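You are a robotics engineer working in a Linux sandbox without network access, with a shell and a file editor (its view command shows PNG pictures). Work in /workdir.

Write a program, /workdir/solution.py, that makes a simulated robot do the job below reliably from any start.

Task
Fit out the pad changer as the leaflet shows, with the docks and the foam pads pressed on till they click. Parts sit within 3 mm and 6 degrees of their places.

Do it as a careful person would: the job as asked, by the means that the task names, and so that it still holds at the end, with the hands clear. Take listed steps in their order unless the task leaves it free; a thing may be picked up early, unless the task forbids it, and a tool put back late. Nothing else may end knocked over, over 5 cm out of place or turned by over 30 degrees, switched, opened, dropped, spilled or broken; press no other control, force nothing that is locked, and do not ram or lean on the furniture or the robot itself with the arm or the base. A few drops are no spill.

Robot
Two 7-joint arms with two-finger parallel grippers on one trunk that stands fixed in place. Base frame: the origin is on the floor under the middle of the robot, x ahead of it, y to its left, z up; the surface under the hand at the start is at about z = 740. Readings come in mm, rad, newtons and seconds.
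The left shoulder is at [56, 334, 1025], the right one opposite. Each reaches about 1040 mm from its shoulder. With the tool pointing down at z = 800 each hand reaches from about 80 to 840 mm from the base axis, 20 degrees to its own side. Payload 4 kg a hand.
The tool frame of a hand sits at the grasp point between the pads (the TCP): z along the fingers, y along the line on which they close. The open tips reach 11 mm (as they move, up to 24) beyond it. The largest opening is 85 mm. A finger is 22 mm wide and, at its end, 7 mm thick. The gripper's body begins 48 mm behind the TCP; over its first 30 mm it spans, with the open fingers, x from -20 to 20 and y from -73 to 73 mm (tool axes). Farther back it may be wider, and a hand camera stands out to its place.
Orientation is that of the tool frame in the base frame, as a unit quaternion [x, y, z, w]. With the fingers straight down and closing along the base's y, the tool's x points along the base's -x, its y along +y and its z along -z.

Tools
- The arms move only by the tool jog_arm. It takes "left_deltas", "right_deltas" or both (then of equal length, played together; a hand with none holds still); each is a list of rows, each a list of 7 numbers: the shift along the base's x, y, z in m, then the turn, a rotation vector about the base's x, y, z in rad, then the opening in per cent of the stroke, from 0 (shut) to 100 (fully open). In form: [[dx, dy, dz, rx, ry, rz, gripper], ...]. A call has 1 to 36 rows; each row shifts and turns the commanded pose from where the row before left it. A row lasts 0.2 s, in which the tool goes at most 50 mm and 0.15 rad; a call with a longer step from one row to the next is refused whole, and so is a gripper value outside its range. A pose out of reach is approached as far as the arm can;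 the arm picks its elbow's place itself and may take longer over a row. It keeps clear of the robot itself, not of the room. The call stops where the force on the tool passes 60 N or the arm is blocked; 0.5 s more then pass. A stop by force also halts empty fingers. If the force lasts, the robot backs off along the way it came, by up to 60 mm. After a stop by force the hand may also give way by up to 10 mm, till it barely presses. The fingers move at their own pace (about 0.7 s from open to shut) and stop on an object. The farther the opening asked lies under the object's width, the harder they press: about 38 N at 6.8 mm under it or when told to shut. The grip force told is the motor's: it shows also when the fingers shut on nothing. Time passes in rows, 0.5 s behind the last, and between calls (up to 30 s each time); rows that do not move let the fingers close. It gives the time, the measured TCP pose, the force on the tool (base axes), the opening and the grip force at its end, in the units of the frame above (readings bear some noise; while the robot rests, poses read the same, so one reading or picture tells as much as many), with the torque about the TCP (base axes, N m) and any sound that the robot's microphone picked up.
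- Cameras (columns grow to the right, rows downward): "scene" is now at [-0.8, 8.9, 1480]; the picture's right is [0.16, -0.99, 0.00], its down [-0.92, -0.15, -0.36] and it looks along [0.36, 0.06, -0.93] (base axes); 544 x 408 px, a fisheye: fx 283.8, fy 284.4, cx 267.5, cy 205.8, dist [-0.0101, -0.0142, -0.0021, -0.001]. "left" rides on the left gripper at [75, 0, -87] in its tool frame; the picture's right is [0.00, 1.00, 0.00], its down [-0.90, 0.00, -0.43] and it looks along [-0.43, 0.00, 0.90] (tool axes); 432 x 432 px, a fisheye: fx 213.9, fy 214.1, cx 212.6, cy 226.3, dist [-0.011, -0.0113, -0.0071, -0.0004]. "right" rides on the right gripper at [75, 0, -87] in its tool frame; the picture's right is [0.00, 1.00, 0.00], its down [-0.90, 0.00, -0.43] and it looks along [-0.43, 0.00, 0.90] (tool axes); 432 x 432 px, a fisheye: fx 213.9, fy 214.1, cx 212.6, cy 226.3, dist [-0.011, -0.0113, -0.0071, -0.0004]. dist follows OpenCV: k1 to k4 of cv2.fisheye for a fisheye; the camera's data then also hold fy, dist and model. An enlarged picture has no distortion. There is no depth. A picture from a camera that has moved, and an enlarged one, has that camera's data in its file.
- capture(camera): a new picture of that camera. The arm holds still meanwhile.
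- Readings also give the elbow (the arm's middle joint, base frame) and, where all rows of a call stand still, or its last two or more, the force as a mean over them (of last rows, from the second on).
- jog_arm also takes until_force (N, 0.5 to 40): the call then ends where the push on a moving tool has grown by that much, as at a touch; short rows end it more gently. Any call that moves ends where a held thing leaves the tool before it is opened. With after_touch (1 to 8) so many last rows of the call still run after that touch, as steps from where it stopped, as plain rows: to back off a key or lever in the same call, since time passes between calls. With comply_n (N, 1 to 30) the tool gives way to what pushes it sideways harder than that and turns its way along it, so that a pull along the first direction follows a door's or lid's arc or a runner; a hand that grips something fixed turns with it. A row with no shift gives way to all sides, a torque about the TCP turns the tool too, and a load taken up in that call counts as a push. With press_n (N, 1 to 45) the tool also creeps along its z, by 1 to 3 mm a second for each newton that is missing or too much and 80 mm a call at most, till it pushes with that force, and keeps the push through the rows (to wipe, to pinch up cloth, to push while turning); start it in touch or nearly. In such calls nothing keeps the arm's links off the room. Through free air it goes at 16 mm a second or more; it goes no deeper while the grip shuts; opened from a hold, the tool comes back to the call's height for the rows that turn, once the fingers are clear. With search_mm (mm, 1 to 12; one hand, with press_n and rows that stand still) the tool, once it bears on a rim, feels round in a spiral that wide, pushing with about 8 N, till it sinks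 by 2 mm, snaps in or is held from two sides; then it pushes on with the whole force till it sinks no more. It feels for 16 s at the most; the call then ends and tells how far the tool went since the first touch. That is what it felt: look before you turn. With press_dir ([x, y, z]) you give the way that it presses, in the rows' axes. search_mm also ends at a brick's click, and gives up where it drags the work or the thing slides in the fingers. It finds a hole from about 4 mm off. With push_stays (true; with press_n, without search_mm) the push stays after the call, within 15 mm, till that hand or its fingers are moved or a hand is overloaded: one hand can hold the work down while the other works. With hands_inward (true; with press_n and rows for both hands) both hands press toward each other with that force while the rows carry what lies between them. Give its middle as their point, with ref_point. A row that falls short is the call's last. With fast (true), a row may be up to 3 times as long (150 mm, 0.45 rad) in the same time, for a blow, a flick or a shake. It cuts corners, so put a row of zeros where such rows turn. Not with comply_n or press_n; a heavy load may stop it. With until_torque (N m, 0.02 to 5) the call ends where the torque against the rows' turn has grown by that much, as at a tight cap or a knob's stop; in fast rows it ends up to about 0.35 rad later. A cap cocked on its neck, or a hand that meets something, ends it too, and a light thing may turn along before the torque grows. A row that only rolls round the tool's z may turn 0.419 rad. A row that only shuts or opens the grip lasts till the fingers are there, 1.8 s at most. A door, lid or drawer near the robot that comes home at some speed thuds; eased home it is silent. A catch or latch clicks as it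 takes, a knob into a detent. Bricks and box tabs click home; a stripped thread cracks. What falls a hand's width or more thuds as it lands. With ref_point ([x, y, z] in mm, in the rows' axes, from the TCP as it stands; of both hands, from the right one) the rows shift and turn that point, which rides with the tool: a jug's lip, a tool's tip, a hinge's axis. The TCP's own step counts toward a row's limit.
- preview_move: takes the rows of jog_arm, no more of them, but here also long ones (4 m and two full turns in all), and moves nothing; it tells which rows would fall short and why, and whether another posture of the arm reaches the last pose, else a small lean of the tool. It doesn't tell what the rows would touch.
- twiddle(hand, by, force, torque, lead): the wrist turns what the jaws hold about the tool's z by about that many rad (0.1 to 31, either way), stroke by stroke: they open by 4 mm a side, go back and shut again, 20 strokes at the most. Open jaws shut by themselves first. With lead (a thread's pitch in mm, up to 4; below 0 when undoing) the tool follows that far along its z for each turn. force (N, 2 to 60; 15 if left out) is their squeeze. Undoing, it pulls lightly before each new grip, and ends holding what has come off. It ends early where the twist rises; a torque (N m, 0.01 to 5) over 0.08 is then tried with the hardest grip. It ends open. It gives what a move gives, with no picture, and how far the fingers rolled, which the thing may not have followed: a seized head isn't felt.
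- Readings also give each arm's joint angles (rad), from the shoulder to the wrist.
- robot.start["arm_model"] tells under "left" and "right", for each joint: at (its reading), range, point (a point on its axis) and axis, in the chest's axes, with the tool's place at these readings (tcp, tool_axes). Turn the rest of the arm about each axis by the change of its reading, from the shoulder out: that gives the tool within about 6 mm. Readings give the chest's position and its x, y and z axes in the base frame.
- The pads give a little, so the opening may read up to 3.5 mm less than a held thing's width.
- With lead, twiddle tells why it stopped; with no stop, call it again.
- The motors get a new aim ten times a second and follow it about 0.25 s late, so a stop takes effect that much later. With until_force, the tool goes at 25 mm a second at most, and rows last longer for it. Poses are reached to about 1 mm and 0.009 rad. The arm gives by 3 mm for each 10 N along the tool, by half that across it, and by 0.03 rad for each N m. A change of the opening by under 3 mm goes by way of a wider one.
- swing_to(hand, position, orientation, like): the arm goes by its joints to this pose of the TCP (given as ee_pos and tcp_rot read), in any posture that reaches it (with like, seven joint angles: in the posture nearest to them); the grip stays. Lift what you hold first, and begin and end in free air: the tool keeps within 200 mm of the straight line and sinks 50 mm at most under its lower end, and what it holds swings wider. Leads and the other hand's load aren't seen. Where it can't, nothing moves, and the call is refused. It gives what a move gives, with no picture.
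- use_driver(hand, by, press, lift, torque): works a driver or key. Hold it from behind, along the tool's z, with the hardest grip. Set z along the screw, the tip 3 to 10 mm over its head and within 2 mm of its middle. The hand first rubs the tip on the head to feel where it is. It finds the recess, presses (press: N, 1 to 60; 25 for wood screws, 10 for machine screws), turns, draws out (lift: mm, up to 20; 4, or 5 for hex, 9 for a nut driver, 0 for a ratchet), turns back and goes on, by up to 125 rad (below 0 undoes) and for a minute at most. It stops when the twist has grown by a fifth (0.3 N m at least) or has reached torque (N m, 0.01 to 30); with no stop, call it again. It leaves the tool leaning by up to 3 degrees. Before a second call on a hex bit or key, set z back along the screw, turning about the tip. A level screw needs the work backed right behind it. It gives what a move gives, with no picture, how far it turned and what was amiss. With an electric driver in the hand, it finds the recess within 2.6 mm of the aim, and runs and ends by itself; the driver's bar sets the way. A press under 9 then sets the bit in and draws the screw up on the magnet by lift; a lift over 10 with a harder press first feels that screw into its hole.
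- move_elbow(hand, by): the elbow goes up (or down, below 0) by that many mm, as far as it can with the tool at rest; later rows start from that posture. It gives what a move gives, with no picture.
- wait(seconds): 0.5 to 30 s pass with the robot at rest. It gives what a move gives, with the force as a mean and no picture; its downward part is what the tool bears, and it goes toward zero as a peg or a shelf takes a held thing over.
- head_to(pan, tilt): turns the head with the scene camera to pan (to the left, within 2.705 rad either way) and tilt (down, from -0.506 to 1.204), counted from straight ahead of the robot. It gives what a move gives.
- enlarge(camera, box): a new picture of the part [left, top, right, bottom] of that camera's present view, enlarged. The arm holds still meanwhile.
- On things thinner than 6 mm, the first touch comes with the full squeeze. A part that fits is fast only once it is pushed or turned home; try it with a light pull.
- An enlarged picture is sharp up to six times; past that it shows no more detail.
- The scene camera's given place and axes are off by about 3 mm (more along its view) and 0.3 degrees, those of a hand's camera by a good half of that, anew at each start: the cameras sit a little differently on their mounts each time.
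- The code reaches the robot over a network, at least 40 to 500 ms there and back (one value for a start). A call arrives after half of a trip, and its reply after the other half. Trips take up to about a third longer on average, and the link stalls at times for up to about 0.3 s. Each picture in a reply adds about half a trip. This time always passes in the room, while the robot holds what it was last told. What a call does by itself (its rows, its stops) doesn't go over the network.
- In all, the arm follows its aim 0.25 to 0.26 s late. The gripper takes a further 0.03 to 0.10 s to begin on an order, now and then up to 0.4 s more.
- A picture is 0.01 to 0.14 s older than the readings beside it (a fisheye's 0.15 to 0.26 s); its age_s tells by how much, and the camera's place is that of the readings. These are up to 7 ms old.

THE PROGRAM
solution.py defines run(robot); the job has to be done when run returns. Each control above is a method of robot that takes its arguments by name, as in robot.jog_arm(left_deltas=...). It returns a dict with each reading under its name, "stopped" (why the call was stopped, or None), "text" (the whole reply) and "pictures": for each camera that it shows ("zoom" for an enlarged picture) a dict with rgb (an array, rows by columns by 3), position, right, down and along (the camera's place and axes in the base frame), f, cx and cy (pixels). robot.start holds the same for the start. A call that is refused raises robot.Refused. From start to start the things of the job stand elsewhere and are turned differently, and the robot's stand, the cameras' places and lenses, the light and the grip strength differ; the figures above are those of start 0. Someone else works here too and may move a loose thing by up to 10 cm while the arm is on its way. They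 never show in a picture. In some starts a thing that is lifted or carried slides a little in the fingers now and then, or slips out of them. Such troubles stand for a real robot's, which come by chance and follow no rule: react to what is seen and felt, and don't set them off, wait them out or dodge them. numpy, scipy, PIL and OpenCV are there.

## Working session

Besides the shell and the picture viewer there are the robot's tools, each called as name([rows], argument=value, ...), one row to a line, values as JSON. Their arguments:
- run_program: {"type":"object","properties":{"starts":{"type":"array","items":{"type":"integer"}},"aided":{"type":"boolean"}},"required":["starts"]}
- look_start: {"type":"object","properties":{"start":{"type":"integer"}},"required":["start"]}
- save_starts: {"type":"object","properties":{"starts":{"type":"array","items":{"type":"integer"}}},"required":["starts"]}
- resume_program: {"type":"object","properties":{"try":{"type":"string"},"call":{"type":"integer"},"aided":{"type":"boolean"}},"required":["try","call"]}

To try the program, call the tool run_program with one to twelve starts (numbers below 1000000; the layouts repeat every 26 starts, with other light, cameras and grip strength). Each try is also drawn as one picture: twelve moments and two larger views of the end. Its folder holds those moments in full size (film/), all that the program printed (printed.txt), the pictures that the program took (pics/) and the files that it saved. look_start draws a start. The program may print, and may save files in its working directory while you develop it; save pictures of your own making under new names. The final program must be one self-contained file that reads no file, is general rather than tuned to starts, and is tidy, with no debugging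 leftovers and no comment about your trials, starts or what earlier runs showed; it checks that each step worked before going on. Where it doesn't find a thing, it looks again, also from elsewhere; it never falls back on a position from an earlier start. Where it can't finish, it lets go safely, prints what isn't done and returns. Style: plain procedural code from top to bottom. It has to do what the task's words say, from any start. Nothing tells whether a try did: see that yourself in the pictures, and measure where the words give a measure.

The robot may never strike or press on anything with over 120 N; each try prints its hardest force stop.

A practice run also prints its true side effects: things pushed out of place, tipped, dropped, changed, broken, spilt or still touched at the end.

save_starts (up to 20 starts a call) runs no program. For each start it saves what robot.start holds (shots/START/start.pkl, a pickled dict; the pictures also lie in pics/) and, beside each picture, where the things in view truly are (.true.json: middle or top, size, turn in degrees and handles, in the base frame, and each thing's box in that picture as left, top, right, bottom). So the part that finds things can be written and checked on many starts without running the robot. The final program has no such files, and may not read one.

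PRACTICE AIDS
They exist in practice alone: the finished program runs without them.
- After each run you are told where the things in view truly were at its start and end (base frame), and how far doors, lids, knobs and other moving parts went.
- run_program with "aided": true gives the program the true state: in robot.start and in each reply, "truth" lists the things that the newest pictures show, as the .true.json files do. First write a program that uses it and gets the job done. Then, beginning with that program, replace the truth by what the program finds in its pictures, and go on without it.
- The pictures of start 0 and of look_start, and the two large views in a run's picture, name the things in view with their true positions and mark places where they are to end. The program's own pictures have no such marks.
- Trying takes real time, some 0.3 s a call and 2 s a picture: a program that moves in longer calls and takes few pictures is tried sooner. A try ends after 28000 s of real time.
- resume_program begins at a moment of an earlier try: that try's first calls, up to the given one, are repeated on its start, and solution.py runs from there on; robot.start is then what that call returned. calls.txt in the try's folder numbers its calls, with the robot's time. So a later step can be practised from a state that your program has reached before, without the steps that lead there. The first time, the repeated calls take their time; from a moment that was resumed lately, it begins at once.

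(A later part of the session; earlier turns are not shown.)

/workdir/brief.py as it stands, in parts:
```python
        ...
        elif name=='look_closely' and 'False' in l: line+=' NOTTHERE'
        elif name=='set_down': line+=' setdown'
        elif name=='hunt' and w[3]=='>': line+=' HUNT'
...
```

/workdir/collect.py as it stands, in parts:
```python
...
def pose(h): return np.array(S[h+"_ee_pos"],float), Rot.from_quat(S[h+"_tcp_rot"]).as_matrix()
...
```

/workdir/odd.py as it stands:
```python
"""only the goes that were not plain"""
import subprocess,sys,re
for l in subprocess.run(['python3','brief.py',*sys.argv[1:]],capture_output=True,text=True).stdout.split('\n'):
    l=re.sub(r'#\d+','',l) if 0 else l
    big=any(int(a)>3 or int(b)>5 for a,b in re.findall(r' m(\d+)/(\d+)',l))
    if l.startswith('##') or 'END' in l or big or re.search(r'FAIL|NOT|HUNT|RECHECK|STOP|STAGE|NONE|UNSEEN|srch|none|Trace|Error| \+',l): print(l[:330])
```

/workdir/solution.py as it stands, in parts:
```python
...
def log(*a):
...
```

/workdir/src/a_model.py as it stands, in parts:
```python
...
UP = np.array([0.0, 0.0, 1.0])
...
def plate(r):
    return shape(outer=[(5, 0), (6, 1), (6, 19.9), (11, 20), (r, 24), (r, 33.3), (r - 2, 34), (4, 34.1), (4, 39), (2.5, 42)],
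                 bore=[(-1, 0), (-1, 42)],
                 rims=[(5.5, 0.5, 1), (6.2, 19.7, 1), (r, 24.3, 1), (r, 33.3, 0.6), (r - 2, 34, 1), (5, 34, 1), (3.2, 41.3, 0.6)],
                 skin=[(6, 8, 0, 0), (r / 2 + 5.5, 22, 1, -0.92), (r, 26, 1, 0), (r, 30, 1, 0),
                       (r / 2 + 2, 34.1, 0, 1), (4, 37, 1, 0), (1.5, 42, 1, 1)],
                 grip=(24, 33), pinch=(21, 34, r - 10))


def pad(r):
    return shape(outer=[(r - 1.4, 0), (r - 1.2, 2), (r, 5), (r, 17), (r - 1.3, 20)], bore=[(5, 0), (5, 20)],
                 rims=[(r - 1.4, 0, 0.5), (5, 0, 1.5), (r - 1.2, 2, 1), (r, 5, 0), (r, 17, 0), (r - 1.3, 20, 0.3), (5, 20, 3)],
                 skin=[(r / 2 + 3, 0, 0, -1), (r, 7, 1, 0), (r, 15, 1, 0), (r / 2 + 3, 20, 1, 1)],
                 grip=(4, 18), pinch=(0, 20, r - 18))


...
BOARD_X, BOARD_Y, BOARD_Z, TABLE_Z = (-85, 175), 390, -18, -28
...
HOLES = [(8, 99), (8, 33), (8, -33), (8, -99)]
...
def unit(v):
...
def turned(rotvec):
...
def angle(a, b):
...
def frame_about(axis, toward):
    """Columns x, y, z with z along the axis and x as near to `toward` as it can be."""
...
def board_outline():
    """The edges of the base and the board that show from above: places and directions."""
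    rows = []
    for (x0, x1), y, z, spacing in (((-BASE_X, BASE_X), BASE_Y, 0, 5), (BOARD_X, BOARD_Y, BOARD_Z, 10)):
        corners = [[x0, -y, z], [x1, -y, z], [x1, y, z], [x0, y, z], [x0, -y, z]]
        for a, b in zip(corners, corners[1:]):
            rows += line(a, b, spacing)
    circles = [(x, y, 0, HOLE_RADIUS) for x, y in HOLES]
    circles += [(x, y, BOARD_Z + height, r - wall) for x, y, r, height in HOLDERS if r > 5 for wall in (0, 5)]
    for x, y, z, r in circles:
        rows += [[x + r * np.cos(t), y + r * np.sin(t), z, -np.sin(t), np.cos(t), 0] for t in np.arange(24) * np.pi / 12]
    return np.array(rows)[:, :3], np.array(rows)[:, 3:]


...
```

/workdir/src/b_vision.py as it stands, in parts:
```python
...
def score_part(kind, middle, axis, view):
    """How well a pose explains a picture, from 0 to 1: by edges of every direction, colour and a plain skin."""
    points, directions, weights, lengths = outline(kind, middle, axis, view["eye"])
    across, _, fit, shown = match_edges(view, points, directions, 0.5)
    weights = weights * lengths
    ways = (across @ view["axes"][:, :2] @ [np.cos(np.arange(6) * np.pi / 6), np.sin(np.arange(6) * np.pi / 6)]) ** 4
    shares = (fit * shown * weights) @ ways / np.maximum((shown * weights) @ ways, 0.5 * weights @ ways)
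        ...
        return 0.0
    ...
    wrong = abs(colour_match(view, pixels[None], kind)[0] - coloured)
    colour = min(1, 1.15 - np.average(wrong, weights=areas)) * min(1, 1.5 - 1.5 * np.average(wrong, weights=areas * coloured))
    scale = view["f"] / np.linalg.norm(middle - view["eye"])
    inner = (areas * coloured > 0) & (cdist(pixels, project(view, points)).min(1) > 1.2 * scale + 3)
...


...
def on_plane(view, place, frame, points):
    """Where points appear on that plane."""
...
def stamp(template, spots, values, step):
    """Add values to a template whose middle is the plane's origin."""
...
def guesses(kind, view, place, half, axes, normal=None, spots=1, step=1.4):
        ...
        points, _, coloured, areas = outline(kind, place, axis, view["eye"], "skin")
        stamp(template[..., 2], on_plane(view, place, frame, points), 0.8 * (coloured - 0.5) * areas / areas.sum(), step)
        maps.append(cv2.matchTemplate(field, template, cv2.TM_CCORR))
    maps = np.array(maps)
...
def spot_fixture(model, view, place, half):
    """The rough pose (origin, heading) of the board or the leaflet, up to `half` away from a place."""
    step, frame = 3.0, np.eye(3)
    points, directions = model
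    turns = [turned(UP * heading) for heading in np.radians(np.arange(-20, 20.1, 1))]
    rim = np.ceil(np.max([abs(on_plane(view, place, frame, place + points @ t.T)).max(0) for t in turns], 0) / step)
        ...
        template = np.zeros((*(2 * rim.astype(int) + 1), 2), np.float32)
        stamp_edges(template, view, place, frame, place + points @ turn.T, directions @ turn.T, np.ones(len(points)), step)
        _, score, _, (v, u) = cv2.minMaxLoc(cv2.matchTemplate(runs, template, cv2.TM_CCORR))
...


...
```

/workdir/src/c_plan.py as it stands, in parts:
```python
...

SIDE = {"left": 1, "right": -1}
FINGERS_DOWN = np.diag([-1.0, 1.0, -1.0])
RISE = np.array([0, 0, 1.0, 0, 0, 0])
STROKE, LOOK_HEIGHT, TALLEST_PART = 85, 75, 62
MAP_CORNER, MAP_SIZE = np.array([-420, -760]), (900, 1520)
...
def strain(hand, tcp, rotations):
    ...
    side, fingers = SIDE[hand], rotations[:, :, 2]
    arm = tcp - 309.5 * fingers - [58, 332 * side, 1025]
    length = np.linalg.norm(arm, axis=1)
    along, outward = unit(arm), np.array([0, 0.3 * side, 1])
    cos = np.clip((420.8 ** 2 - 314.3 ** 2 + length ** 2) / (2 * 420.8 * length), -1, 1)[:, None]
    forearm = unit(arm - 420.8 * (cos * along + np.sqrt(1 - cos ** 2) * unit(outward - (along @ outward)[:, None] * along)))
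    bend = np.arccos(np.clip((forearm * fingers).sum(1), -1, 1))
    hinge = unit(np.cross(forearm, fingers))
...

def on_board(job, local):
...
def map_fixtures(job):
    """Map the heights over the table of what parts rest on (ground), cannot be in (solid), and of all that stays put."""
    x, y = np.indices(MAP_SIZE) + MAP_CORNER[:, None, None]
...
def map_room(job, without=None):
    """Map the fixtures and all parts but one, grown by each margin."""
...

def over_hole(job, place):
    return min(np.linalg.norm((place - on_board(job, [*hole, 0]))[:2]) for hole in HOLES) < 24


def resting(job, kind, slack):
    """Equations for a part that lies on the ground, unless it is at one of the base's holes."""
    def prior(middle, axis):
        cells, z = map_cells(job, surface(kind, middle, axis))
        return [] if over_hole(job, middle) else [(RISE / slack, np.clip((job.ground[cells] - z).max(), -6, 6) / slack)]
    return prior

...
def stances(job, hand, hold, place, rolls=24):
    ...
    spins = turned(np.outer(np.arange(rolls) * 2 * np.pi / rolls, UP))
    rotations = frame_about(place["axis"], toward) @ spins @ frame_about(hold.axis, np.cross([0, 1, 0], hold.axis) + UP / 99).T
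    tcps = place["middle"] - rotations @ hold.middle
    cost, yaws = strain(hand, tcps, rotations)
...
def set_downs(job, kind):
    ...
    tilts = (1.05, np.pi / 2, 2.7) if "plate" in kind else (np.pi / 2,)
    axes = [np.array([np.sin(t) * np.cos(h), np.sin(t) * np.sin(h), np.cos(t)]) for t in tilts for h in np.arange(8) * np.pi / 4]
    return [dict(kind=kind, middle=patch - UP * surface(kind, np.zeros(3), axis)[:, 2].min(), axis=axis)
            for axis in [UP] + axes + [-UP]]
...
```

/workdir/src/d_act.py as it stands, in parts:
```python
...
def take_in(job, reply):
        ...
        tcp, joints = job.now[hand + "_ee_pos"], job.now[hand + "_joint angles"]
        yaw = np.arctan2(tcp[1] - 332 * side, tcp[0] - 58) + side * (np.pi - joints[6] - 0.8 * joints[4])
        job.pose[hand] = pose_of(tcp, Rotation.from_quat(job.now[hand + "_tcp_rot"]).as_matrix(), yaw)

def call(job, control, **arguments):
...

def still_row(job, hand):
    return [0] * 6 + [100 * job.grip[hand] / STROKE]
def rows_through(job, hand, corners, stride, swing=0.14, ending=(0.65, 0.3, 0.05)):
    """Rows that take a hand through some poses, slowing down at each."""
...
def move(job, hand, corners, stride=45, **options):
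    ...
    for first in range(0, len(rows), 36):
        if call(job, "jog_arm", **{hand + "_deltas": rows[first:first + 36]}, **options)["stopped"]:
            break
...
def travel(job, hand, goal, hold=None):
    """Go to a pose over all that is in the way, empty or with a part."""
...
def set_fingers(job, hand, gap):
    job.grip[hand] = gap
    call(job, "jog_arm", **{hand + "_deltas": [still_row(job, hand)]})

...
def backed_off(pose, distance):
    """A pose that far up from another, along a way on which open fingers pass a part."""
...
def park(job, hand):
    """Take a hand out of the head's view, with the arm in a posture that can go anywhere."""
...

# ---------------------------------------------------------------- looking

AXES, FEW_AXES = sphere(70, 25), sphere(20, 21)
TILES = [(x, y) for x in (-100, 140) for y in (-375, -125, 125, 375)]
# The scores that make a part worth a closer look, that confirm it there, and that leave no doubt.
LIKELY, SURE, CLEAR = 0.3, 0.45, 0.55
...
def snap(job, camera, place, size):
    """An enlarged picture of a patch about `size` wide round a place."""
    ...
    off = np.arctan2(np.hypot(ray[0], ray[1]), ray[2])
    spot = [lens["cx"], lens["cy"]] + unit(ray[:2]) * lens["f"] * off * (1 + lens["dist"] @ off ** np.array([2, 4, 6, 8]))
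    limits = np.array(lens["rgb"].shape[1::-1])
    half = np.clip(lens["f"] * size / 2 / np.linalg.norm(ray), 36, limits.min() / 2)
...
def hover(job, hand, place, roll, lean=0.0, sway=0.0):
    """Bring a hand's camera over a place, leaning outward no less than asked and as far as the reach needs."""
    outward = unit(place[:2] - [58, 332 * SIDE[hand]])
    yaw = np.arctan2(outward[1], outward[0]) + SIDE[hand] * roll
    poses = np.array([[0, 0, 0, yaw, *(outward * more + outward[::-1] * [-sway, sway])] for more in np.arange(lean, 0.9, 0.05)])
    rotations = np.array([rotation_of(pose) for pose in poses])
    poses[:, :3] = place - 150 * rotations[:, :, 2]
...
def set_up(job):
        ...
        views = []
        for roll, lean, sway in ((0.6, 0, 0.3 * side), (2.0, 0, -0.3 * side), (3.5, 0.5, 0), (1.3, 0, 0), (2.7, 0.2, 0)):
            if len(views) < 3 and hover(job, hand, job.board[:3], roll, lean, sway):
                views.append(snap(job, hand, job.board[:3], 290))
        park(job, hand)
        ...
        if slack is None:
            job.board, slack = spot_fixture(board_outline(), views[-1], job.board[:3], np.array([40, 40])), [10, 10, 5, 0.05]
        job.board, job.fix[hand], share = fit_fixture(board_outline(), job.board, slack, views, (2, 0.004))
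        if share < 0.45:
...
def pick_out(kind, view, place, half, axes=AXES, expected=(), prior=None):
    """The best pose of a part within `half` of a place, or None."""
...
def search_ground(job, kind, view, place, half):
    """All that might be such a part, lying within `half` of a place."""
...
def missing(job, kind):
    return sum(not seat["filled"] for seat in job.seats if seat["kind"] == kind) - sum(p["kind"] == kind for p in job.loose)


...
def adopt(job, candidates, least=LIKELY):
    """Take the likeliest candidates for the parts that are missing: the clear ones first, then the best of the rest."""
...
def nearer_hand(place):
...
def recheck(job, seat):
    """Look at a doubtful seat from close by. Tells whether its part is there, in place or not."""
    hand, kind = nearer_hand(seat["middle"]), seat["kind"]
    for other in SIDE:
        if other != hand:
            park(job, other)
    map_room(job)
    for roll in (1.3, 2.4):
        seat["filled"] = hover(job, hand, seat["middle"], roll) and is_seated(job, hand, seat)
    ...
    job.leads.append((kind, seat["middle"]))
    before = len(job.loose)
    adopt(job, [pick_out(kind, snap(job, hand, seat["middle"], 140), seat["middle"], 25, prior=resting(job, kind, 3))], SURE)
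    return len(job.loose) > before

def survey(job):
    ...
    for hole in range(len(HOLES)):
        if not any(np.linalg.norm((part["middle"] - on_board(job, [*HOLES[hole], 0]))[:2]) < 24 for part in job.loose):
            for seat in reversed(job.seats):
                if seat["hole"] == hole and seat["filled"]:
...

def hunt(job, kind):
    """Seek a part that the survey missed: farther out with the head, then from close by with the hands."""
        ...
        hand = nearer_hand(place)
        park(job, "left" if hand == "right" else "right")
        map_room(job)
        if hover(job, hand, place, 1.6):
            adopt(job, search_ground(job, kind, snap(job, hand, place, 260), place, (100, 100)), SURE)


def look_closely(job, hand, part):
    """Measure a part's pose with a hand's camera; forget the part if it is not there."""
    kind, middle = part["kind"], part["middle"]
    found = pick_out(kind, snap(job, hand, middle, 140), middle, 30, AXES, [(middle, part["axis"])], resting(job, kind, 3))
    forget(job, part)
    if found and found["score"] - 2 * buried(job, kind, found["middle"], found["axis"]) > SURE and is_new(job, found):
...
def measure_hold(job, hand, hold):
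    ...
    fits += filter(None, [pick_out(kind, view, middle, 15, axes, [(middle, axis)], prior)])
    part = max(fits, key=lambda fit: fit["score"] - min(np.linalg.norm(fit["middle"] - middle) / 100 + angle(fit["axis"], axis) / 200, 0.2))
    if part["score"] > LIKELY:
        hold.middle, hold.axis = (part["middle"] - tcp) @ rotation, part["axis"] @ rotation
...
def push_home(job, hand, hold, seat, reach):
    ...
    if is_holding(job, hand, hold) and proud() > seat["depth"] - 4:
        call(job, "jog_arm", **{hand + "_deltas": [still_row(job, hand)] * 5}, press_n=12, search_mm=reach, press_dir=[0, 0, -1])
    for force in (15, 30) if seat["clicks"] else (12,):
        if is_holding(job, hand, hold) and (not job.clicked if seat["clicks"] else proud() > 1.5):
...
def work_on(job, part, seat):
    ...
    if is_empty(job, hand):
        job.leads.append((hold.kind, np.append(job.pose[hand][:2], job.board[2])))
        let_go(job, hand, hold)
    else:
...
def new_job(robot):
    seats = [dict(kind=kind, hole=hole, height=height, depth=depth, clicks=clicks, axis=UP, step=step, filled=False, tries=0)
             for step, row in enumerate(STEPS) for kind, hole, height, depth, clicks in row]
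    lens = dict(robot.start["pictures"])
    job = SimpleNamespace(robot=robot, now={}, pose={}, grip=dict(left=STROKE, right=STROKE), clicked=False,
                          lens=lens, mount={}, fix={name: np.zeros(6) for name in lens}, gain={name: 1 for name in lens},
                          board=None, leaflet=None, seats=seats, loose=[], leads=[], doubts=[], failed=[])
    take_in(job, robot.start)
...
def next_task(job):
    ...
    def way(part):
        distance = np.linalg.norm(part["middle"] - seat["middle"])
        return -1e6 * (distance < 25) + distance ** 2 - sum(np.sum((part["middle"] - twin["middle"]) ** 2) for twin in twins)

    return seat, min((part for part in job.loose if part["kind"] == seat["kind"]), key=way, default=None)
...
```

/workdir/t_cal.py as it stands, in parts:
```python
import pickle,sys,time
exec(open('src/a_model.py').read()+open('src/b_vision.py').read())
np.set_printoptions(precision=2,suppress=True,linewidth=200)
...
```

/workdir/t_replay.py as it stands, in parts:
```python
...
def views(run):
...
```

```bash
cd /workdir; cp -r src /tmp/src_before_tidy; python3 - <<'E'
def edit(f,*pairs):
    s=open(f).read()
    for a,b in pairs:
        assert s.count(a)==1,(f,a,s.count(a))
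        s=s.replace(a,b)
    open(f,'w').write(s)
edit('src/a_model.py',
('(4, 34.1), (4, 39), (2.5, 42)],','(4, 34.1), (4, 39),\n                        (2.5, 42)],'),
('(r - 2, 34, 1), (5, 34, 1), (3.2, 41.3, 0.6)],','(r - 2, 34, 1), (5, 34, 1),\n                       (3.2, 41.3, 0.6)],'),
('(r, 5, 0), (r, 17, 0), (r - 1.3, 20, 0.3), (5, 20, 3)],','(r, 5, 0), (r, 17, 0), (r - 1.3, 20, 0.3),\n                       (5, 20, 3)],'),
('''        rows += [[x + r * np.cos(t), y + r * np.sin(t), z, -np.sin(t), np.cos(t), 0] for t in np.arange(24) * np.pi / 12]
''','''        for t in np.arange(24) * np.pi / 12:
            rows.append([x + r * np.cos(t), y + r * np.sin(t), z, -np.sin(t), np.cos(t), 0])
'''))
edit('src/b_vision.py',
('''    colour = min(1, 1.15 - np.average(wrong, weights=areas)) * min(1, 1.5 - 1.5 * np.average(wrong, weights=areas * coloured))
''','''    colour = (min(1, 1.15 - np.average(wrong, weights=areas))
              * min(1, 1.5 - 1.5 * np.average(wrong, weights=areas * coloured)))
'''),
('''        stamp(template[..., 2], on_plane(view, place, frame, points), 0.8 * (coloured - 0.5) * areas / areas.sum(), step)
''','''        values = 0.8 * (coloured - 0.5) * areas / areas.sum()
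        stamp(template[..., 2], on_plane(view, place, frame, points), values, step)
'''),
('''    points, directions = model
    turns''','''    (points, directions), weights = model, np.ones(len(model[0]))
    turns'''),
('directions @ turn.T, np.ones(len(points)), step)','directions @ turn.T, weights, step)'))
edit('src/c_plan.py',
('''    forearm = unit(arm - 420.8 * (cos * along + np.sqrt(1 - cos ** 2) * unit(outward - (along @ outward)[:, None] * along)))
''','''    elbow = UPPER_ARM * (cos * along + np.sqrt(1 - cos ** 2) * unit(outward - (along @ outward)[:, None] * along))
    forearm = unit(arm - elbow)
'''),
('(420.8 ** 2 - 314.3 ** 2 + length ** 2) / (2 * 420.8 * length)','(UPPER_ARM ** 2 - FOREARM ** 2 + length ** 2) / (2 * UPPER_ARM * length)'),
('tcp - 309.5 * fingers - [58, 332 * side, 1025]','tcp - WRIST * fingers - SHOULDER[hand]'),
('''SIDE = {"left": 1, "right": -1}
''','''SIDE = {"left": 1, "right": -1}
SHOULDER = {hand: np.array([58, 332 * side, 1025]) for hand, side in SIDE.items()}
UPPER_ARM, FOREARM, WRIST = 420.8, 314.3, 309.5
'''),
('"""Map the heights over the table of what parts rest on (ground), cannot be in (solid), and of all that stays put."""',
 '"""Map the heights over the table of what parts rest on (ground), cannot be in (solid), and of all fixtures."""'),
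('''    rotations = frame_about(place["axis"], toward) @ spins @ frame_about(hold.axis, np.cross([0, 1, 0], hold.axis) + UP / 99).T
''','''    in_hand = frame_about(hold.axis, np.cross([0, 1, 0], hold.axis) + UP / 99)
    rotations = frame_about(place["axis"], toward) @ spins @ in_hand.T
'''),
('''    axes = [np.array([np.sin(t) * np.cos(h), np.sin(t) * np.sin(h), np.cos(t)]) for t in tilts for h in np.arange(8) * np.pi / 4]
''','''    axes = [turned(UP * heading) @ [np.sin(t), 0, np.cos(t)] for t in tilts for heading in np.arange(8) * np.pi / 4]
'''),
('''def over_hole(job, place):
    return min(np.linalg.norm((place - on_board(job, [*hole, 0]))[:2]) for hole in HOLES) < 24
''','''def over_hole(job, place, holes=HOLES, reach=24):
    return min(np.linalg.norm((place - on_board(job, [*hole, 0]))[:2]) for hole in holes) < reach
'''),
('''    """Equations for a part that lies on the ground, unless it is at one of the base's holes."""''',
 '''    """Equations for a part that lies on the ground, unless it is in a hole or on top of what is fitted there."""'''),
('''        return [] if over_hole(job, middle) else [(RISE / slack, np.clip((job.ground[cells] - z).max(), -6, 6) / slack)]
''','''        sunk = (job.ground[cells] - z).max()
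        if over_hole(job, middle, reach=50 if sunk < -8 else 24):
            return []
        return [(RISE / slack, np.clip(sunk, -6, 6) / slack)]
'''))
edit('src/d_act.py',
('''        yaw = np.arctan2(tcp[1] - 332 * side, tcp[0] - 58) + side * (np.pi - joints[6] - 0.8 * joints[4])
''','''        x, y, _ = tcp - SHOULDER[hand]
        yaw = np.arctan2(y, x) + side * (np.pi - joints[6] - 0.8 * joints[4])
'''),
('''    spot = [lens["cx"], lens["cy"]] + unit(ray[:2]) * lens["f"] * off * (1 + lens["dist"] @ off ** np.array([2, 4, 6, 8]))
''','''    off *= 1 + lens["dist"] @ off ** np.array([2, 4, 6, 8])
    spot = [lens["cx"], lens["cy"]] + unit(ray[:2]) * lens["f"] * off
'''),
('unit(place[:2] - [58, 332 * SIDE[hand]])','unit((place - SHOULDER[hand])[:2])'),
('''    poses = np.array([[0, 0, 0, yaw, *(outward * more + outward[::-1] * [-sway, sway])] for more in np.arange(lean, 0.9, 0.05)])
''','''    sideways = outward[::-1] * [-sway, sway]
    poses = np.array([[0, 0, 0, yaw, *(outward * more + sideways)] for more in np.arange(lean, 0.9, 0.05)])
'''),
('''        for roll, lean, sway in ((0.6, 0, 0.3 * side), (2.0, 0, -0.3 * side), (3.5, 0.5, 0), (1.3, 0, 0), (2.7, 0.2, 0)):
            if len(views) < 3 and hover(job, hand, job.board[:3], roll, lean, sway):
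''','''        for roll, lean, sway in ((0.6, 0, 0.3), (2.0, 0, -0.3), (3.5, 0.5, 0), (1.3, 0, 0), (2.7, 0.2, 0)):
            if len(views) < 3 and hover(job, hand, job.board[:3], roll, lean, sway * side):
'''),
('''            job.board, slack = spot_fixture(board_outline(), views[-1], job.board[:3], np.array([40, 40])), [10, 10, 5, 0.05]
''','''            job.board = spot_fixture(board_outline(), views[-1], job.board[:3], np.array([40, 40]))
            slack = [10, 10, 5, 0.05]
'''),
('''    return sum(not seat["filled"] for seat in job.seats if seat["kind"] == kind) - sum(p["kind"] == kind for p in job.loose)
''','''    needed = sum(not seat["filled"] for seat in job.seats if seat["kind"] == kind)
    return needed - sum(part["kind"] == kind for part in job.loose)
'''),
('''    hand, kind = nearer_hand(seat["middle"]), seat["kind"]
    for other in SIDE:
        if other != hand:
            park(job, other)
    map_room(job)
''','''    hand, kind = nearer_hand(seat["middle"]), seat["kind"]
    make_way(job, hand)
'''),
('''    before = len(job.loose)
    adopt(job, [pick_out(kind, snap(job, hand, seat["middle"], 140), seat["middle"], 25, prior=resting(job, kind, 3))], SURE)
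''','''    before, view = len(job.loose), snap(job, hand, seat["middle"], 140)
    adopt(job, [pick_out(kind, view, seat["middle"], 25, prior=resting(job, kind, 3))], SURE)
'''),
('''        if not any(np.linalg.norm((part["middle"] - on_board(job, [*HOLES[hole], 0]))[:2]) < 24 for part in job.loose):
''','''        if not any(over_hole(job, part["middle"], [HOLES[hole]]) for part in job.loose):
'''),
('''    found = pick_out(kind, snap(job, hand, middle, 140), middle, 30, AXES, [(middle, part["axis"])], resting(job, kind, 3))
''','''    view = snap(job, hand, middle, 140)
    found = pick_out(kind, view, middle, 30, AXES, [(middle, part["axis"])], resting(job, kind, 3))
'''),
('''    part = max(fits, key=lambda fit: fit["score"] - min(np.linalg.norm(fit["middle"] - middle) / 100 + angle(fit["axis"], axis) / 200, 0.2))
''','''    changes = [np.linalg.norm(fit["middle"] - middle) / 100 + angle(fit["axis"], axis) / 200 for fit in fits]
    part = fits[np.argmax([fit["score"] - min(change, 0.2) for fit, change in zip(fits, changes)])]
'''),
('''        park(job, "left" if hand == "right" else "right")
        map_room(job)
        job.grip[hand] = plan["hold"].gap if plan else STROKE
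        if not (travel(job, hand, backed_off(plan["pick"], LOOK_HEIGHT)) if plan else hover(job, hand, part["middle"], 1.6)):
            break
''','''        make_way(job, hand)
        if plan:
            job.grip[hand] = plan["hold"].gap
            arrived = travel(job, hand, backed_off(plan["pick"], LOOK_HEIGHT))
        else:
            arrived = hover(job, hand, part["middle"], 1.6)
        if not arrived:
            break
'''),
('''        call(job, "jog_arm", **{hand + "_deltas": [still_row(job, hand)] * 5}, press_n=12, search_mm=reach, press_dir=[0, 0, -1])
''','''        jog(job, hand, [still_row(job, hand)] * 5, press_n=12, search_mm=reach, press_dir=[0, 0, -1])
'''),
('''def still_row(job, hand):''','''def jog(job, hand, rows, **options):
    return call(job, "jog_arm", **{hand + "_deltas": rows}, **options)


def still_row(job, hand):'''),
('''call(job, "jog_arm", **{hand + "_deltas": rows[first:first + 36]}, **options)''','''jog(job, hand, rows[first:first + 36], **options)'''),
('''call(job, "jog_arm", **{hand + "_deltas": [still_row(job, hand)]})''','''jog(job, hand, [still_row(job, hand)])'''),
('''    seats = [dict(kind=kind, hole=hole, height=height, depth=depth, clicks=clicks, axis=UP, step=step, filled=False, tries=0)
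             for step''','''    seats = [dict(kind=kind, hole=hole, height=height, depth=depth, clicks=clicks, axis=UP, step=step,
                  filled=False, tries=0)
             for step'''),
('''                          lens=lens, mount={}, fix={name: np.zeros(6) for name in lens}, gain={name: 1 for name in lens},
''','''                          lens=lens, mount={}, fix={}, gain={camera: 1 for camera in lens},
'''),
('''        return -1e6 * (distance < 25) + distance ** 2 - sum(np.sum((part["middle"] - twin["middle"]) ** 2) for twin in twins)
''','''        otherwise = sum(np.linalg.norm(part["middle"] - twin["middle"]) for twin in twins)
        return distance > 25, distance ** 2 - otherwise ** 2
'''),
('''

# ---------------------------------------------------------------- looking
''','''

def make_way(job, hand):
    """Park the other hand and bring the map up to date."""
    park(job, "left" if hand == "right" else "right")
    map_room(job)


# ---------------------------------------------------------------- looking
'''),
('''        job.leads.append((hold.kind, np.append(job.pose[hand][:2], job.board[2])))
''','''        job.leads += [(hold.kind, seat["middle"]), (hold.kind, np.append(job.pose[hand][:2], job.board[2]))]
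'''))
s=open('src/d_act.py').read()
old=s[s.index("def hunt("):s.index("def look_closely(")]
new='''def stack_tops(job):
    """The places where a part would lie on top of what is fitted at each hole."""
    fitted = [seat for seat in job.seats if seat["filled"]]
    return [on_board(job, [*HOLES[hole], 22 + max([seat["height"] for seat in fitted if seat["hole"] == hole] + [-10])])
            for hole in range(len(HOLES))]


def hunt(job, kind):
    """Seek a part that the survey missed: farther out with the head, then from close by with the hands."""
    wanted, candidates = missing(job, kind), []
    for hand in SIDE:
        park(job, hand)
    for x, y in OUTER_TILES:
        place = on_board(job, [x, y, TABLE_Z])
        candidates += search_ground(job, kind, snap(job, "scene", place, 360), place, (130, 135))
    adopt(job, candidates, CLEAR)
    leads = [place for other, place in reversed(job.leads) if other == kind][:2] or [job.board[:3]]
    others = [on_board(job, [x, y, TABLE_Z + 20]) for x in (-150, 0, 150) for y in range(-400, 401, 160)]
    for place in leads + sorted(stack_tops(job) + others, key=lambda place: np.linalg.norm(place - leads[0])):
        if missing(job, kind) < wanted:
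            return
        hand = nearer_hand(place)
        make_way(job, hand)
        if hover(job, hand, place + UP * 15, 1.6):
            view = snap(job, hand, place, 260)
            adopt(job, [pick_out(kind, view, place, 40, prior=resting(job, kind, 3)),
                        *search_ground(job, kind, view, place, (100, 100))], CLEAR)


'''
s=s.replace(old,new)
s=s.replace('''# The scores that''','''OUTER_TILES = ([(x, y) for x in (-320, 360) for y in range(-500, 501, 250)]
               + [(x, y) for x in (-100, 140) for y in (-600, 600)])
# The scores that''')
open('src/d_act.py','w').write(s)
E
mkdir -p extra; cat > extra/drop.py <<'E'


# ---- practice-only: let parts fall on purpose
_drop = dict(rng=None, n=0)
_move = move
def move(job, hand, corners, stride=45, **options):
    if _drop['rng'] is None: _drop['rng'] = np.random.default_rng(int(abs(job.now['left_ee_pos'][0] * 1000 + job.now['right_ee_pos'][1] * 77)))
    rng = _drop['rng']
    if job.grip[hand] == 0 and job.now[hand + '_finger_gap'] > 10 and _drop['n'] < 7 and rng.random() < (0.28 if len(corners) > 1 else 0.06):
        rows = rows_through(job, hand, corners, stride) + [still_row(job, hand)]
        k = min(int(rng.integers(2, max(len(rows), 3))), 33); _drop['n'] += 1
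        opened = min(100 * (job.now[hand + '_finger_gap'] + 14) / STROKE, 100)
        rows = rows[:k] + [[*r[:6], opened] for r in (rows[k:k + 2] + [still_row(job, hand)])]
        log('DROP injected at row', k)
        jog(job, hand, rows, **options)
        if job.pose[hand][2] < 840: _move(job, hand, [job.pose[hand] + RISE * 0.1]) if 0 else None
        job.grip[hand] = opened * STROKE / 100; _move(job, hand, [backed_off(job.pose[hand], 45)]); set_fingers(job, hand, 0)
        return False
    return _move(job, hand, corners, stride, **options)
E
cat > build.sh <<'E'
#!/bin/sh
cd /workdir
if [ "$1" = final ]; then cat src/[a-y]_*.py > solution.py; else cat src/[a-z]_*.py > solution.py; fi
if [ "$1" = drop ]; then cat extra/drop.py >> solution.py; fi
python3 -c "import ast;ast.parse(open('solution.py').read())"
E
sed -i "s/        elif name=='set_down'/        elif name=='DROP': line+=' DROP'\n        elif name=='set_down'/" brief.py
awk 'length>120 {print FILENAME":"FNR": "$0}' src/[a-y]_*.py; ./build.sh drop; python3 -m pyflakes solution.py 2>&1 | head
```

```text
python3.13: No module named pyflakes
```

run_program(starts=[29,30,32,36], aided=true)

```text
start 29: the program ran to its end; ended at 930 s after 474 calls; force stops 0; side effects: none; picture: runs/016_start29/film.png
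truly, at the start (base frame, mm): large backing plate middle [674.0, -72.0, 771.0], turned 21.0 degrees; small backing plate middle [682.0, -189.0, 771.0], turned -179.0 degrees; large backing plate middle [588.0, 304.0, 761.0], turned -121.0 degrees; small backing plate middle [517.0, 118.0, 771.0], turned 98.0 degrees; short dock middle [627.0, 117.0, 765.0], turned -105.0 degrees; blue spot pad middle [703.0, -509.0, 755.0], turned -147.0 degrees; tall dock middle [477.0, 45.0, 766.0], turned -128.0 degrees; purple spot pad middle [747.0, -288.0, 760.0], turned -92.0 degrees; short dock middle [723.0, 109.0, 765.0], turned -167.0 degrees; green spot pad middle [486.0, -294.0, 756.0], turned -113.0 degrees; tall dock middle [792.0, 209.0, 754.0], turned 104.0 degrees; red spot pad middle [771.0, -141.0, 758.0], turned 169.0 degrees; pad changer base middle [590.0, -95.0, 759.0], turned -90.0 degrees; pad changer kit board middle [635.0, -95.0, 756.0], turned -90.0 degrees
truly, at the end (base frame, mm): large backing plate middle [598.0, -127.0, 787.0], turned 51.0 degrees; small backing plate middle [598.0, -194.0, 809.0], turned -113.0 degrees; large backing plate middle [598.0, 4.0, 787.0], turned -121.0 degrees; small backing plate middle [598.0, -61.0, 809.0], turned -58.0 degrees; short dock middle [598.0, 4.0, 771.0], turned -105.0 degrees; blue spot pad middle [598.0, 4.0, 810.0], turned -119.0 degrees; tall dock middle [598.0, -62.0, 782.0], turned -128.0 degrees; purple spot pad middle [598.0, -61.0, 832.0], turned -31.0 degrees; short dock middle [598.0, -128.0, 771.0], turned -169.0 degrees; green spot pad middle [598.0, -127.0, 810.0], turned -48.0 degrees; tall dock middle [598.0, -194.0, 782.0], turned -5.0 degrees; red spot pad middle [598.0, -194.0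, 832.0], turned 109.0 degrees
The pad changer is fitted out.

start 30: the program ran to its end; ended at 1370 s after 761 calls; force stops 0; side effects: none; picture: runs/016_start30/film.png
truly, at the start (base frame, mm): large backing plate middle [685.0, 216.0, 771.0], turned 123.0 degrees; small backing plate middle [562.0, -90.0, 771.0], turned -85.0 degrees; large backing plate middle [547.0, 48.0, 761.0], turned 147.0 degrees; small backing plate middle [562.0, -299.0, 771.0], turned 30.0 degrees; short dock middle [596.0, 269.0, 765.0], turned -179.0 degrees; blue spot pad middle [794.0, -252.0, 760.0], turned -16.0 degrees; tall dock middle [722.0, 343.0, 776.0], turned 75.0 degrees; purple spot pad middle [642.0, -432.0, 760.0], turned -119.0 degrees; short dock middle [776.0, 172.0, 765.0], turned -29.0 degrees; green spot pad middle [662.0, -300.0, 760.0], turned -124.0 degrees; tall dock middle [684.0, 146.0, 776.0], turned 86.0 degrees; red spot pad middle [789.0, -148.0, 760.0], turned 40.0 degrees; pad changer base middle [640.0, -45.0, 759.0], turned -90.0 degrees; pad changer kit board middle [685.0, -45.0, 756.0], turned -90.0 degrees
truly, at the end (base frame, mm): large backing plate middle [648.0, 54.0, 787.0], turned 124.0 degrees; small backing plate middle [648.0, -11.0, 809.0], turned -134.0 degrees; large backing plate middle [648.0, -78.0, 787.0], turned 84.0 degrees; small backing plate middle [648.0, -143.0, 809.0], turned 30.0 degrees; short dock middle [648.0, 54.0, 771.0], turned -178.0 degrees; blue spot pad middle [648.0, 54.0, 810.0], turned 91.0 degrees; tall dock middle [648.0, -144.0, 782.0], turned 19.0 degrees; purple spot pad middle [648.0, -11.0, 832.0], turned -75.0 degrees; short dock middle [648.0, -78.0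, 771.0], turned 25.0 degrees; green spot pad middle [648.0, -78.0, 810.0], turned -125.0 degrees; tall dock middle [648.0, -12.0, 782.0], turned 86.0 degrees; red spot pad middle [648.0, -143.0, 832.0], turned 65.0 degrees
The pad changer is fitted out.

start 32: the program ran to its end; ended at 1225 s after 526 calls; force stops 0; side effects: none; picture: runs/016_start32/film.png
truly, at the start (base frame, mm): large backing plate middle [641.0, 253.0, 771.0], turned -39.0 degrees; small backing plate middle [678.0, 3.0, 768.0], turned -40.0 degrees; large backing plate middle [729.0, 328.0, 761.0], turned -147.0 degrees; small backing plate middle [783.0, -350.0, 761.0], turned -7.0 degrees; short dock middle [473.0, 283.0, 754.0], turned 86.0 degrees; blue spot pad middle [648.0, -362.0, 760.0], turned 36.0 degrees; tall dock middle [483.0, 52.0, 766.0], turned -113.0 degrees; purple spot pad middle [614.0, -501.0, 755.0], turned -121.0 degrees; short dock middle [559.0, 159.0, 765.0], turned 143.0 degrees; green spot pad middle [523.0, -454.0, 760.0], turned 143.0 degrees; tall dock middle [678.0, 129.0, 776.0], turned 46.0 degrees; red spot pad middle [770.0, -482.0, 758.0], turned 113.0 degrees; pad changer base middle [590.0, -95.0, 759.0], turned -90.0 degrees; pad changer kit board middle [635.0, -95.0, 756.0], turned -90.0 degrees; pad changer leaflet middle [892.0, -66.0, 873.0], turned -92.0 degrees
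truly, at the end (base frame, mm): large backing plate middle [598.0, -128.0, 787.0], turned 89.0 degrees; small backing plate middle [598.0, -62.0, 809.0], turned -68.0 degrees; large backing plate middle [598.0, 4.0, 787.0], turned -163.0 degrees; small backing plate middle [598.0, -194.0, 809.0], turned 22.0 degrees; short dock middle [598.0, 4.0, 771.0], turned -38.0 degrees; blue spot pad middle [598.0, 4.0, 810.0], turned 37.0 degrees; tall dock middle [598.0, -194.0, 782.0], turned -109.0 degrees; purple spot pad middle [598.0, -62.0, 832.0], turned -105.0 degrees; short dock middle [598.0, -128.0, 771.0], turned 144.0 degrees; green spot pad middle [598.0, -128.0, 810.0], turned 143.0 degrees; tall dock middle [598.0, -62.0, 782.0], turned 46.0 degrees; red spot pad middle [598.0, -194.0, 832.0], turned -150.0 degrees
The pad changer is fitted out.

start 36: the program ran to its end; ended at 1301 s after 482 calls; force stops 0; side effects: none; picture: runs/016_start36/film.png
truly, at the start (base frame, mm): large backing plate middle [732.0, 270.0, 771.0], turned 59.0 degrees; small backing plate middle [598.0, -265.0, 771.0], turned 79.0 degrees; large backing plate middle [564.0, 485.0, 771.0], turned -135.0 degrees; small backing plate middle [478.0, 127.0, 761.0], turned 95.0 degrees; short dock middle [453.0, 67.0, 754.0], turned -88.0 degrees; blue spot pad middle [757.0, 182.0, 760.0], turned 10.0 degrees; tall dock middle [761.0, 366.0, 776.0], turned 93.0 degrees; purple spot pad middle [801.0, -157.0, 750.0], turned -132.0 degrees; short dock middle [671.0, 482.0, 765.0], turned -173.0 degrees; green spot pad middle [757.0, -305.0, 756.0], turned -104.0 degrees; tall dock middle [513.0, 317.0, 776.0], turned -44.0 degrees; red spot pad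 middle [725.0, -40.0, 760.0], turned 58.0 degrees; pad changer base middle [590.0, 105.0, 759.0], turned -90.0 degrees; pad changer kit board middle [635.0, 105.0, 756.0], turned -90.0 degrees
truly, at the end (base frame, mm): large backing plate middle [598.0, 72.0, 787.0], turned 58.0 degrees; small backing plate middle [598.0, -265.0, 771.0], turned 79.0 degrees; large backing plate middle [598.0, 204.0, 787.0], turned -136.0 degrees; small backing plate middle [598.0, 138.0, 809.0], turned 98.0 degrees; short dock middle [598.0, 72.0, 771.0], turned -168.0 degrees; blue spot pad middle [757.0, 182.0, 760.0], turned 10.0 degrees; tall dock middle [598.0, 138.0, 782.0], turned 48.0 degrees; purple spot pad middle [801.0, -157.0, 750.0], turned -132.0 degrees; short dock middle [598.0, 204.0, 771.0], turned 133.0 degrees; green spot pad middle [757.0, -305.0, 756.0], turned -104.0 degrees; tall dock middle [598.0, 6.0, 782.0], turned -44.0 degrees; red spot pad middle [725.0, -40.0, 760.0], turned 58.0 degrees
Not done: tall dock at hole 2, small plate at hole 2, small plate at hole 4, blue pad at hole 1, green pad at hole 3, purple pad at hole 2, red pad at hole 4
```

```bash
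cd /workdir; sed -i 's/FAIL|NOT/FAIL|DROP|NOT/; s/l\[:330\]/l[:400]/' odd.py; python3 odd.py 016_start36 016_start30 | sed 's/ err [^T]*T/ T/g; s/   */ /g'
```

```text
## 016_start36
39 short dock t0 h0/0.0: L4.0/0 (t1 .80#1) L2.2/0 GRASPFAIL |0+12 +short dock [620.8 460.9 764.8] t1 s0.74 err [-0.2 -0.1 -0.2]
57 short dock t1 h0/1.0: L4.3/0 (t0 .72#2) L2.4/0 G (t0 .70#3) m3/1 srch Pc seat(t0 .80#4) OK |1+11
205 small plate t1 h1/0.0: L3.6/0 (t1 .91#21) L1.7/0 G DROP BRINGFAIL RECHECK seat(t0 .23#22) NOTSEATED seat(t1 .16#23) NOTSEATED (t20 .32#24) (t1 .79#25) (t1 .80#26) (none) |5+7 +small plate [601.9 138.8 805.7] t1 s0.80 err [ 3.9 0.8 -3.3] +tall dock [ 601.8 -360.2 766.4] t127 s0.32 err [ 3.8 -366.2 
231 tall dock t127 h1/1.0: R56.8/119*STAGE (none) NOTTHERE (none) |5+6 HUNT (t21 .52#27) (t20 .54#28) (none) (none) (none) (t3 .73#29) (t25 .60#30) (none) (none) (none) (none) (t167 .47#31) (t20 .44#32) (none) (none) (none) (none) (none) (none) (none) (t11 .52#33) (t81 .42#34) (none) (none) |5+7 +tall dock [ 601.8 -360.2 766.4] t127 s0.31 err [ 3.8 -366.2 
318 tall dock t127 h1/5.5: R56.8/119*STAGE (none) NOTTHERE (none) |5+6 HUNT (t20 .52#35) (t20 .50#36) (none) (none) (t84 .31#37) (t3 .70#38) (t1 .76#39) (none) (none) (none) (none) (t173 .51#40) (t20 .45#41) (none) (none) (none) (none) (none) (none) (none) (t11 .52#42) (t81 .41#43) (none) (none) |5+7 +tall dock [ 600.9 -358.8 766.3] t126 s0.30 err [ 2.9 -364.8 
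404 tall dock t126 h1/10.0: R56.9/-119*STAGE (none) NOTTHERE (none) |5+6 HUNT (none) (t20 .55#44) (none) (none) (t86 .35#45) (t3 .70#46) (t24 .58#47) (none) (none) (none) (none) (t166 .49#48) (t20 .44#49) (none) (none) (t78 .34#50) (none) (none) (none) (none) (t12 .53#51) (t81 .38#52) (none)
482 1300.8 END cpu 851
## 016_start30
39 short dock t0 h0/0.0: L5.3/-12 (t1 .73#1) L3.4/-12 G (t0 .64#2) m3/0 srch Pc seat(t0 .71#3) OK |1+11
63 short dock t0 h2/0.0: L6.7/12 (t0 .76#4) L4.9/12 G DROP BRINGFAIL (t90 .64#5) (t90 .64#6) |1+11 +short dock [637.6 -85.7 775.5] t90 s0.64 err [ 6.6 -0.7 -6.5
84 short dock t90 h2/1.0: R22.2/-84*STAGE (t90 .72#7) x x x x x x R14.9/-84*STAGE G setdown (t90 .80#8) |1+11 +short dock [455.8 -13.8 754.1] t90 s0.80 err [-0.2 0.2 0.1] 
136 tall dock t0 h1/0.0: L2.8/12 (t0 .82#12) L0.8/12 G DROP BRINGFAIL (none) (none) |2+10 +tall dock [749.6 42.9 764.2] t91 s0.68 T
181 tall dock t91 h3/0.0: L22.5/96*STAGE (t90 .87#16) L20.3/108*STAGE G setdown DROP (t93 .47#17) (t3 .68#18) (t0 .67#19) (none) (t31 .73#20) (t93 .55#21) |3+9 +large plate [554.2 58.9 760.8] t31 s0.73 T +tall dock [494.9 -14.6 754.1] t90 s0.59 T9
203 tall dock t90 h3/1.0: L10.0/59 (t90 .71#22) L7.4/48 G DROP BRINGFAIL (none) (none) (none) (none) (t63 .65#23) |3+9 +tall dock [514.6 37.3 753.7] t90 s0.68 T +small plate [ 574.4 -106.8 764.7] t63 s0.65 err [0.4 0.2 0.7
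224 tall dock t90 h3/2.0: R10.1/59 (t90 .72#24) R8.2/59 G (t0 .76#25) m1/1 DROP PFAIL (none) (t2 .68#26) (none) (t2 .68#27) (t2 .67#28) |3+9 +tall dock [ 654.5 -145.3 777.8] t2 s0.68 err [ 6.5 -1.3 -5.2
296 large plate t31 h2/0.0: L5.3/12 (t28 .92#34) L3.5/12 G DROP BRINGFAIL (none) (none) |5+7 +large plate [553.1 45.3 761.4] t34 s0.74 T
341 small plate t63 h1/0.0: L18.4/72*STAGE (t62 .81#38) L13.8/72 G (t1 .77#39) m1/1 P seat(t0 .90#40) OK |7+5
391 blue pad t3 h0/0.0: R7.4/24 (t0 .82#44) R5.3/12 G DROP BRINGFAIL (none) (none) |8+4 +blue pad [671.6 -81. 784.9] t90 s0.37 T
412 blue pad t90 h0/1.0: L25.0/96*STAGE (t0 .75#45) x x x x L10.2/12 (t0 .80#46) x x x x x x x x x x x x x x x x x x x x x x x x x x x x x x x x x x x x x x x x NONE (none) (none) |8+4 +blue pad [671.7 -81. 784.8] t90 s0.37 T
473 blue pad t90 h0/1.5: L25.2/96*STAGE (t0 .74#47) x x x x x x x x x x x x x x x x x x x x x x x x x x x x x x x x x x x x x x x x NONE (none) (none) |8+3 HUNT (t26 .58#48) (none) (t24 .50#49) (none) (none) (none) (none) (none) (none) (none) (none) (none) (none) (none) (none) (none) (none) (none) (none) (none) (none) (none) (none) (none) (none) (none) |8+3
616 green pad t2 h2/0.0: R3.3/0 (t1 .81#50) R1.5/0 G (t1 .68#51) m1/1 Pc seat(t1 .80#52) OK (none) (none) |9+3 +blue pad [633.1 -75. 829.4] t123 s0.43 T
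641 blue pad t123 h0/6.0: R18.1/-119*STAGE (none) NOTTHERE (none) (none) |9+2 HUNT (t0 .63#53) +blue pad [707.5 -78.9 760.2] t0 s0.63 T0
669 blue pad t0 h0/6.5: R10.5/12 (t0 .81#54) R12.8/0*STAGE G setdown (t1 .82#55) |9+3 +blue pad [455.8 -11.3 749.4] t1 s0.82 T
761 1367.9 END cpu 610
```

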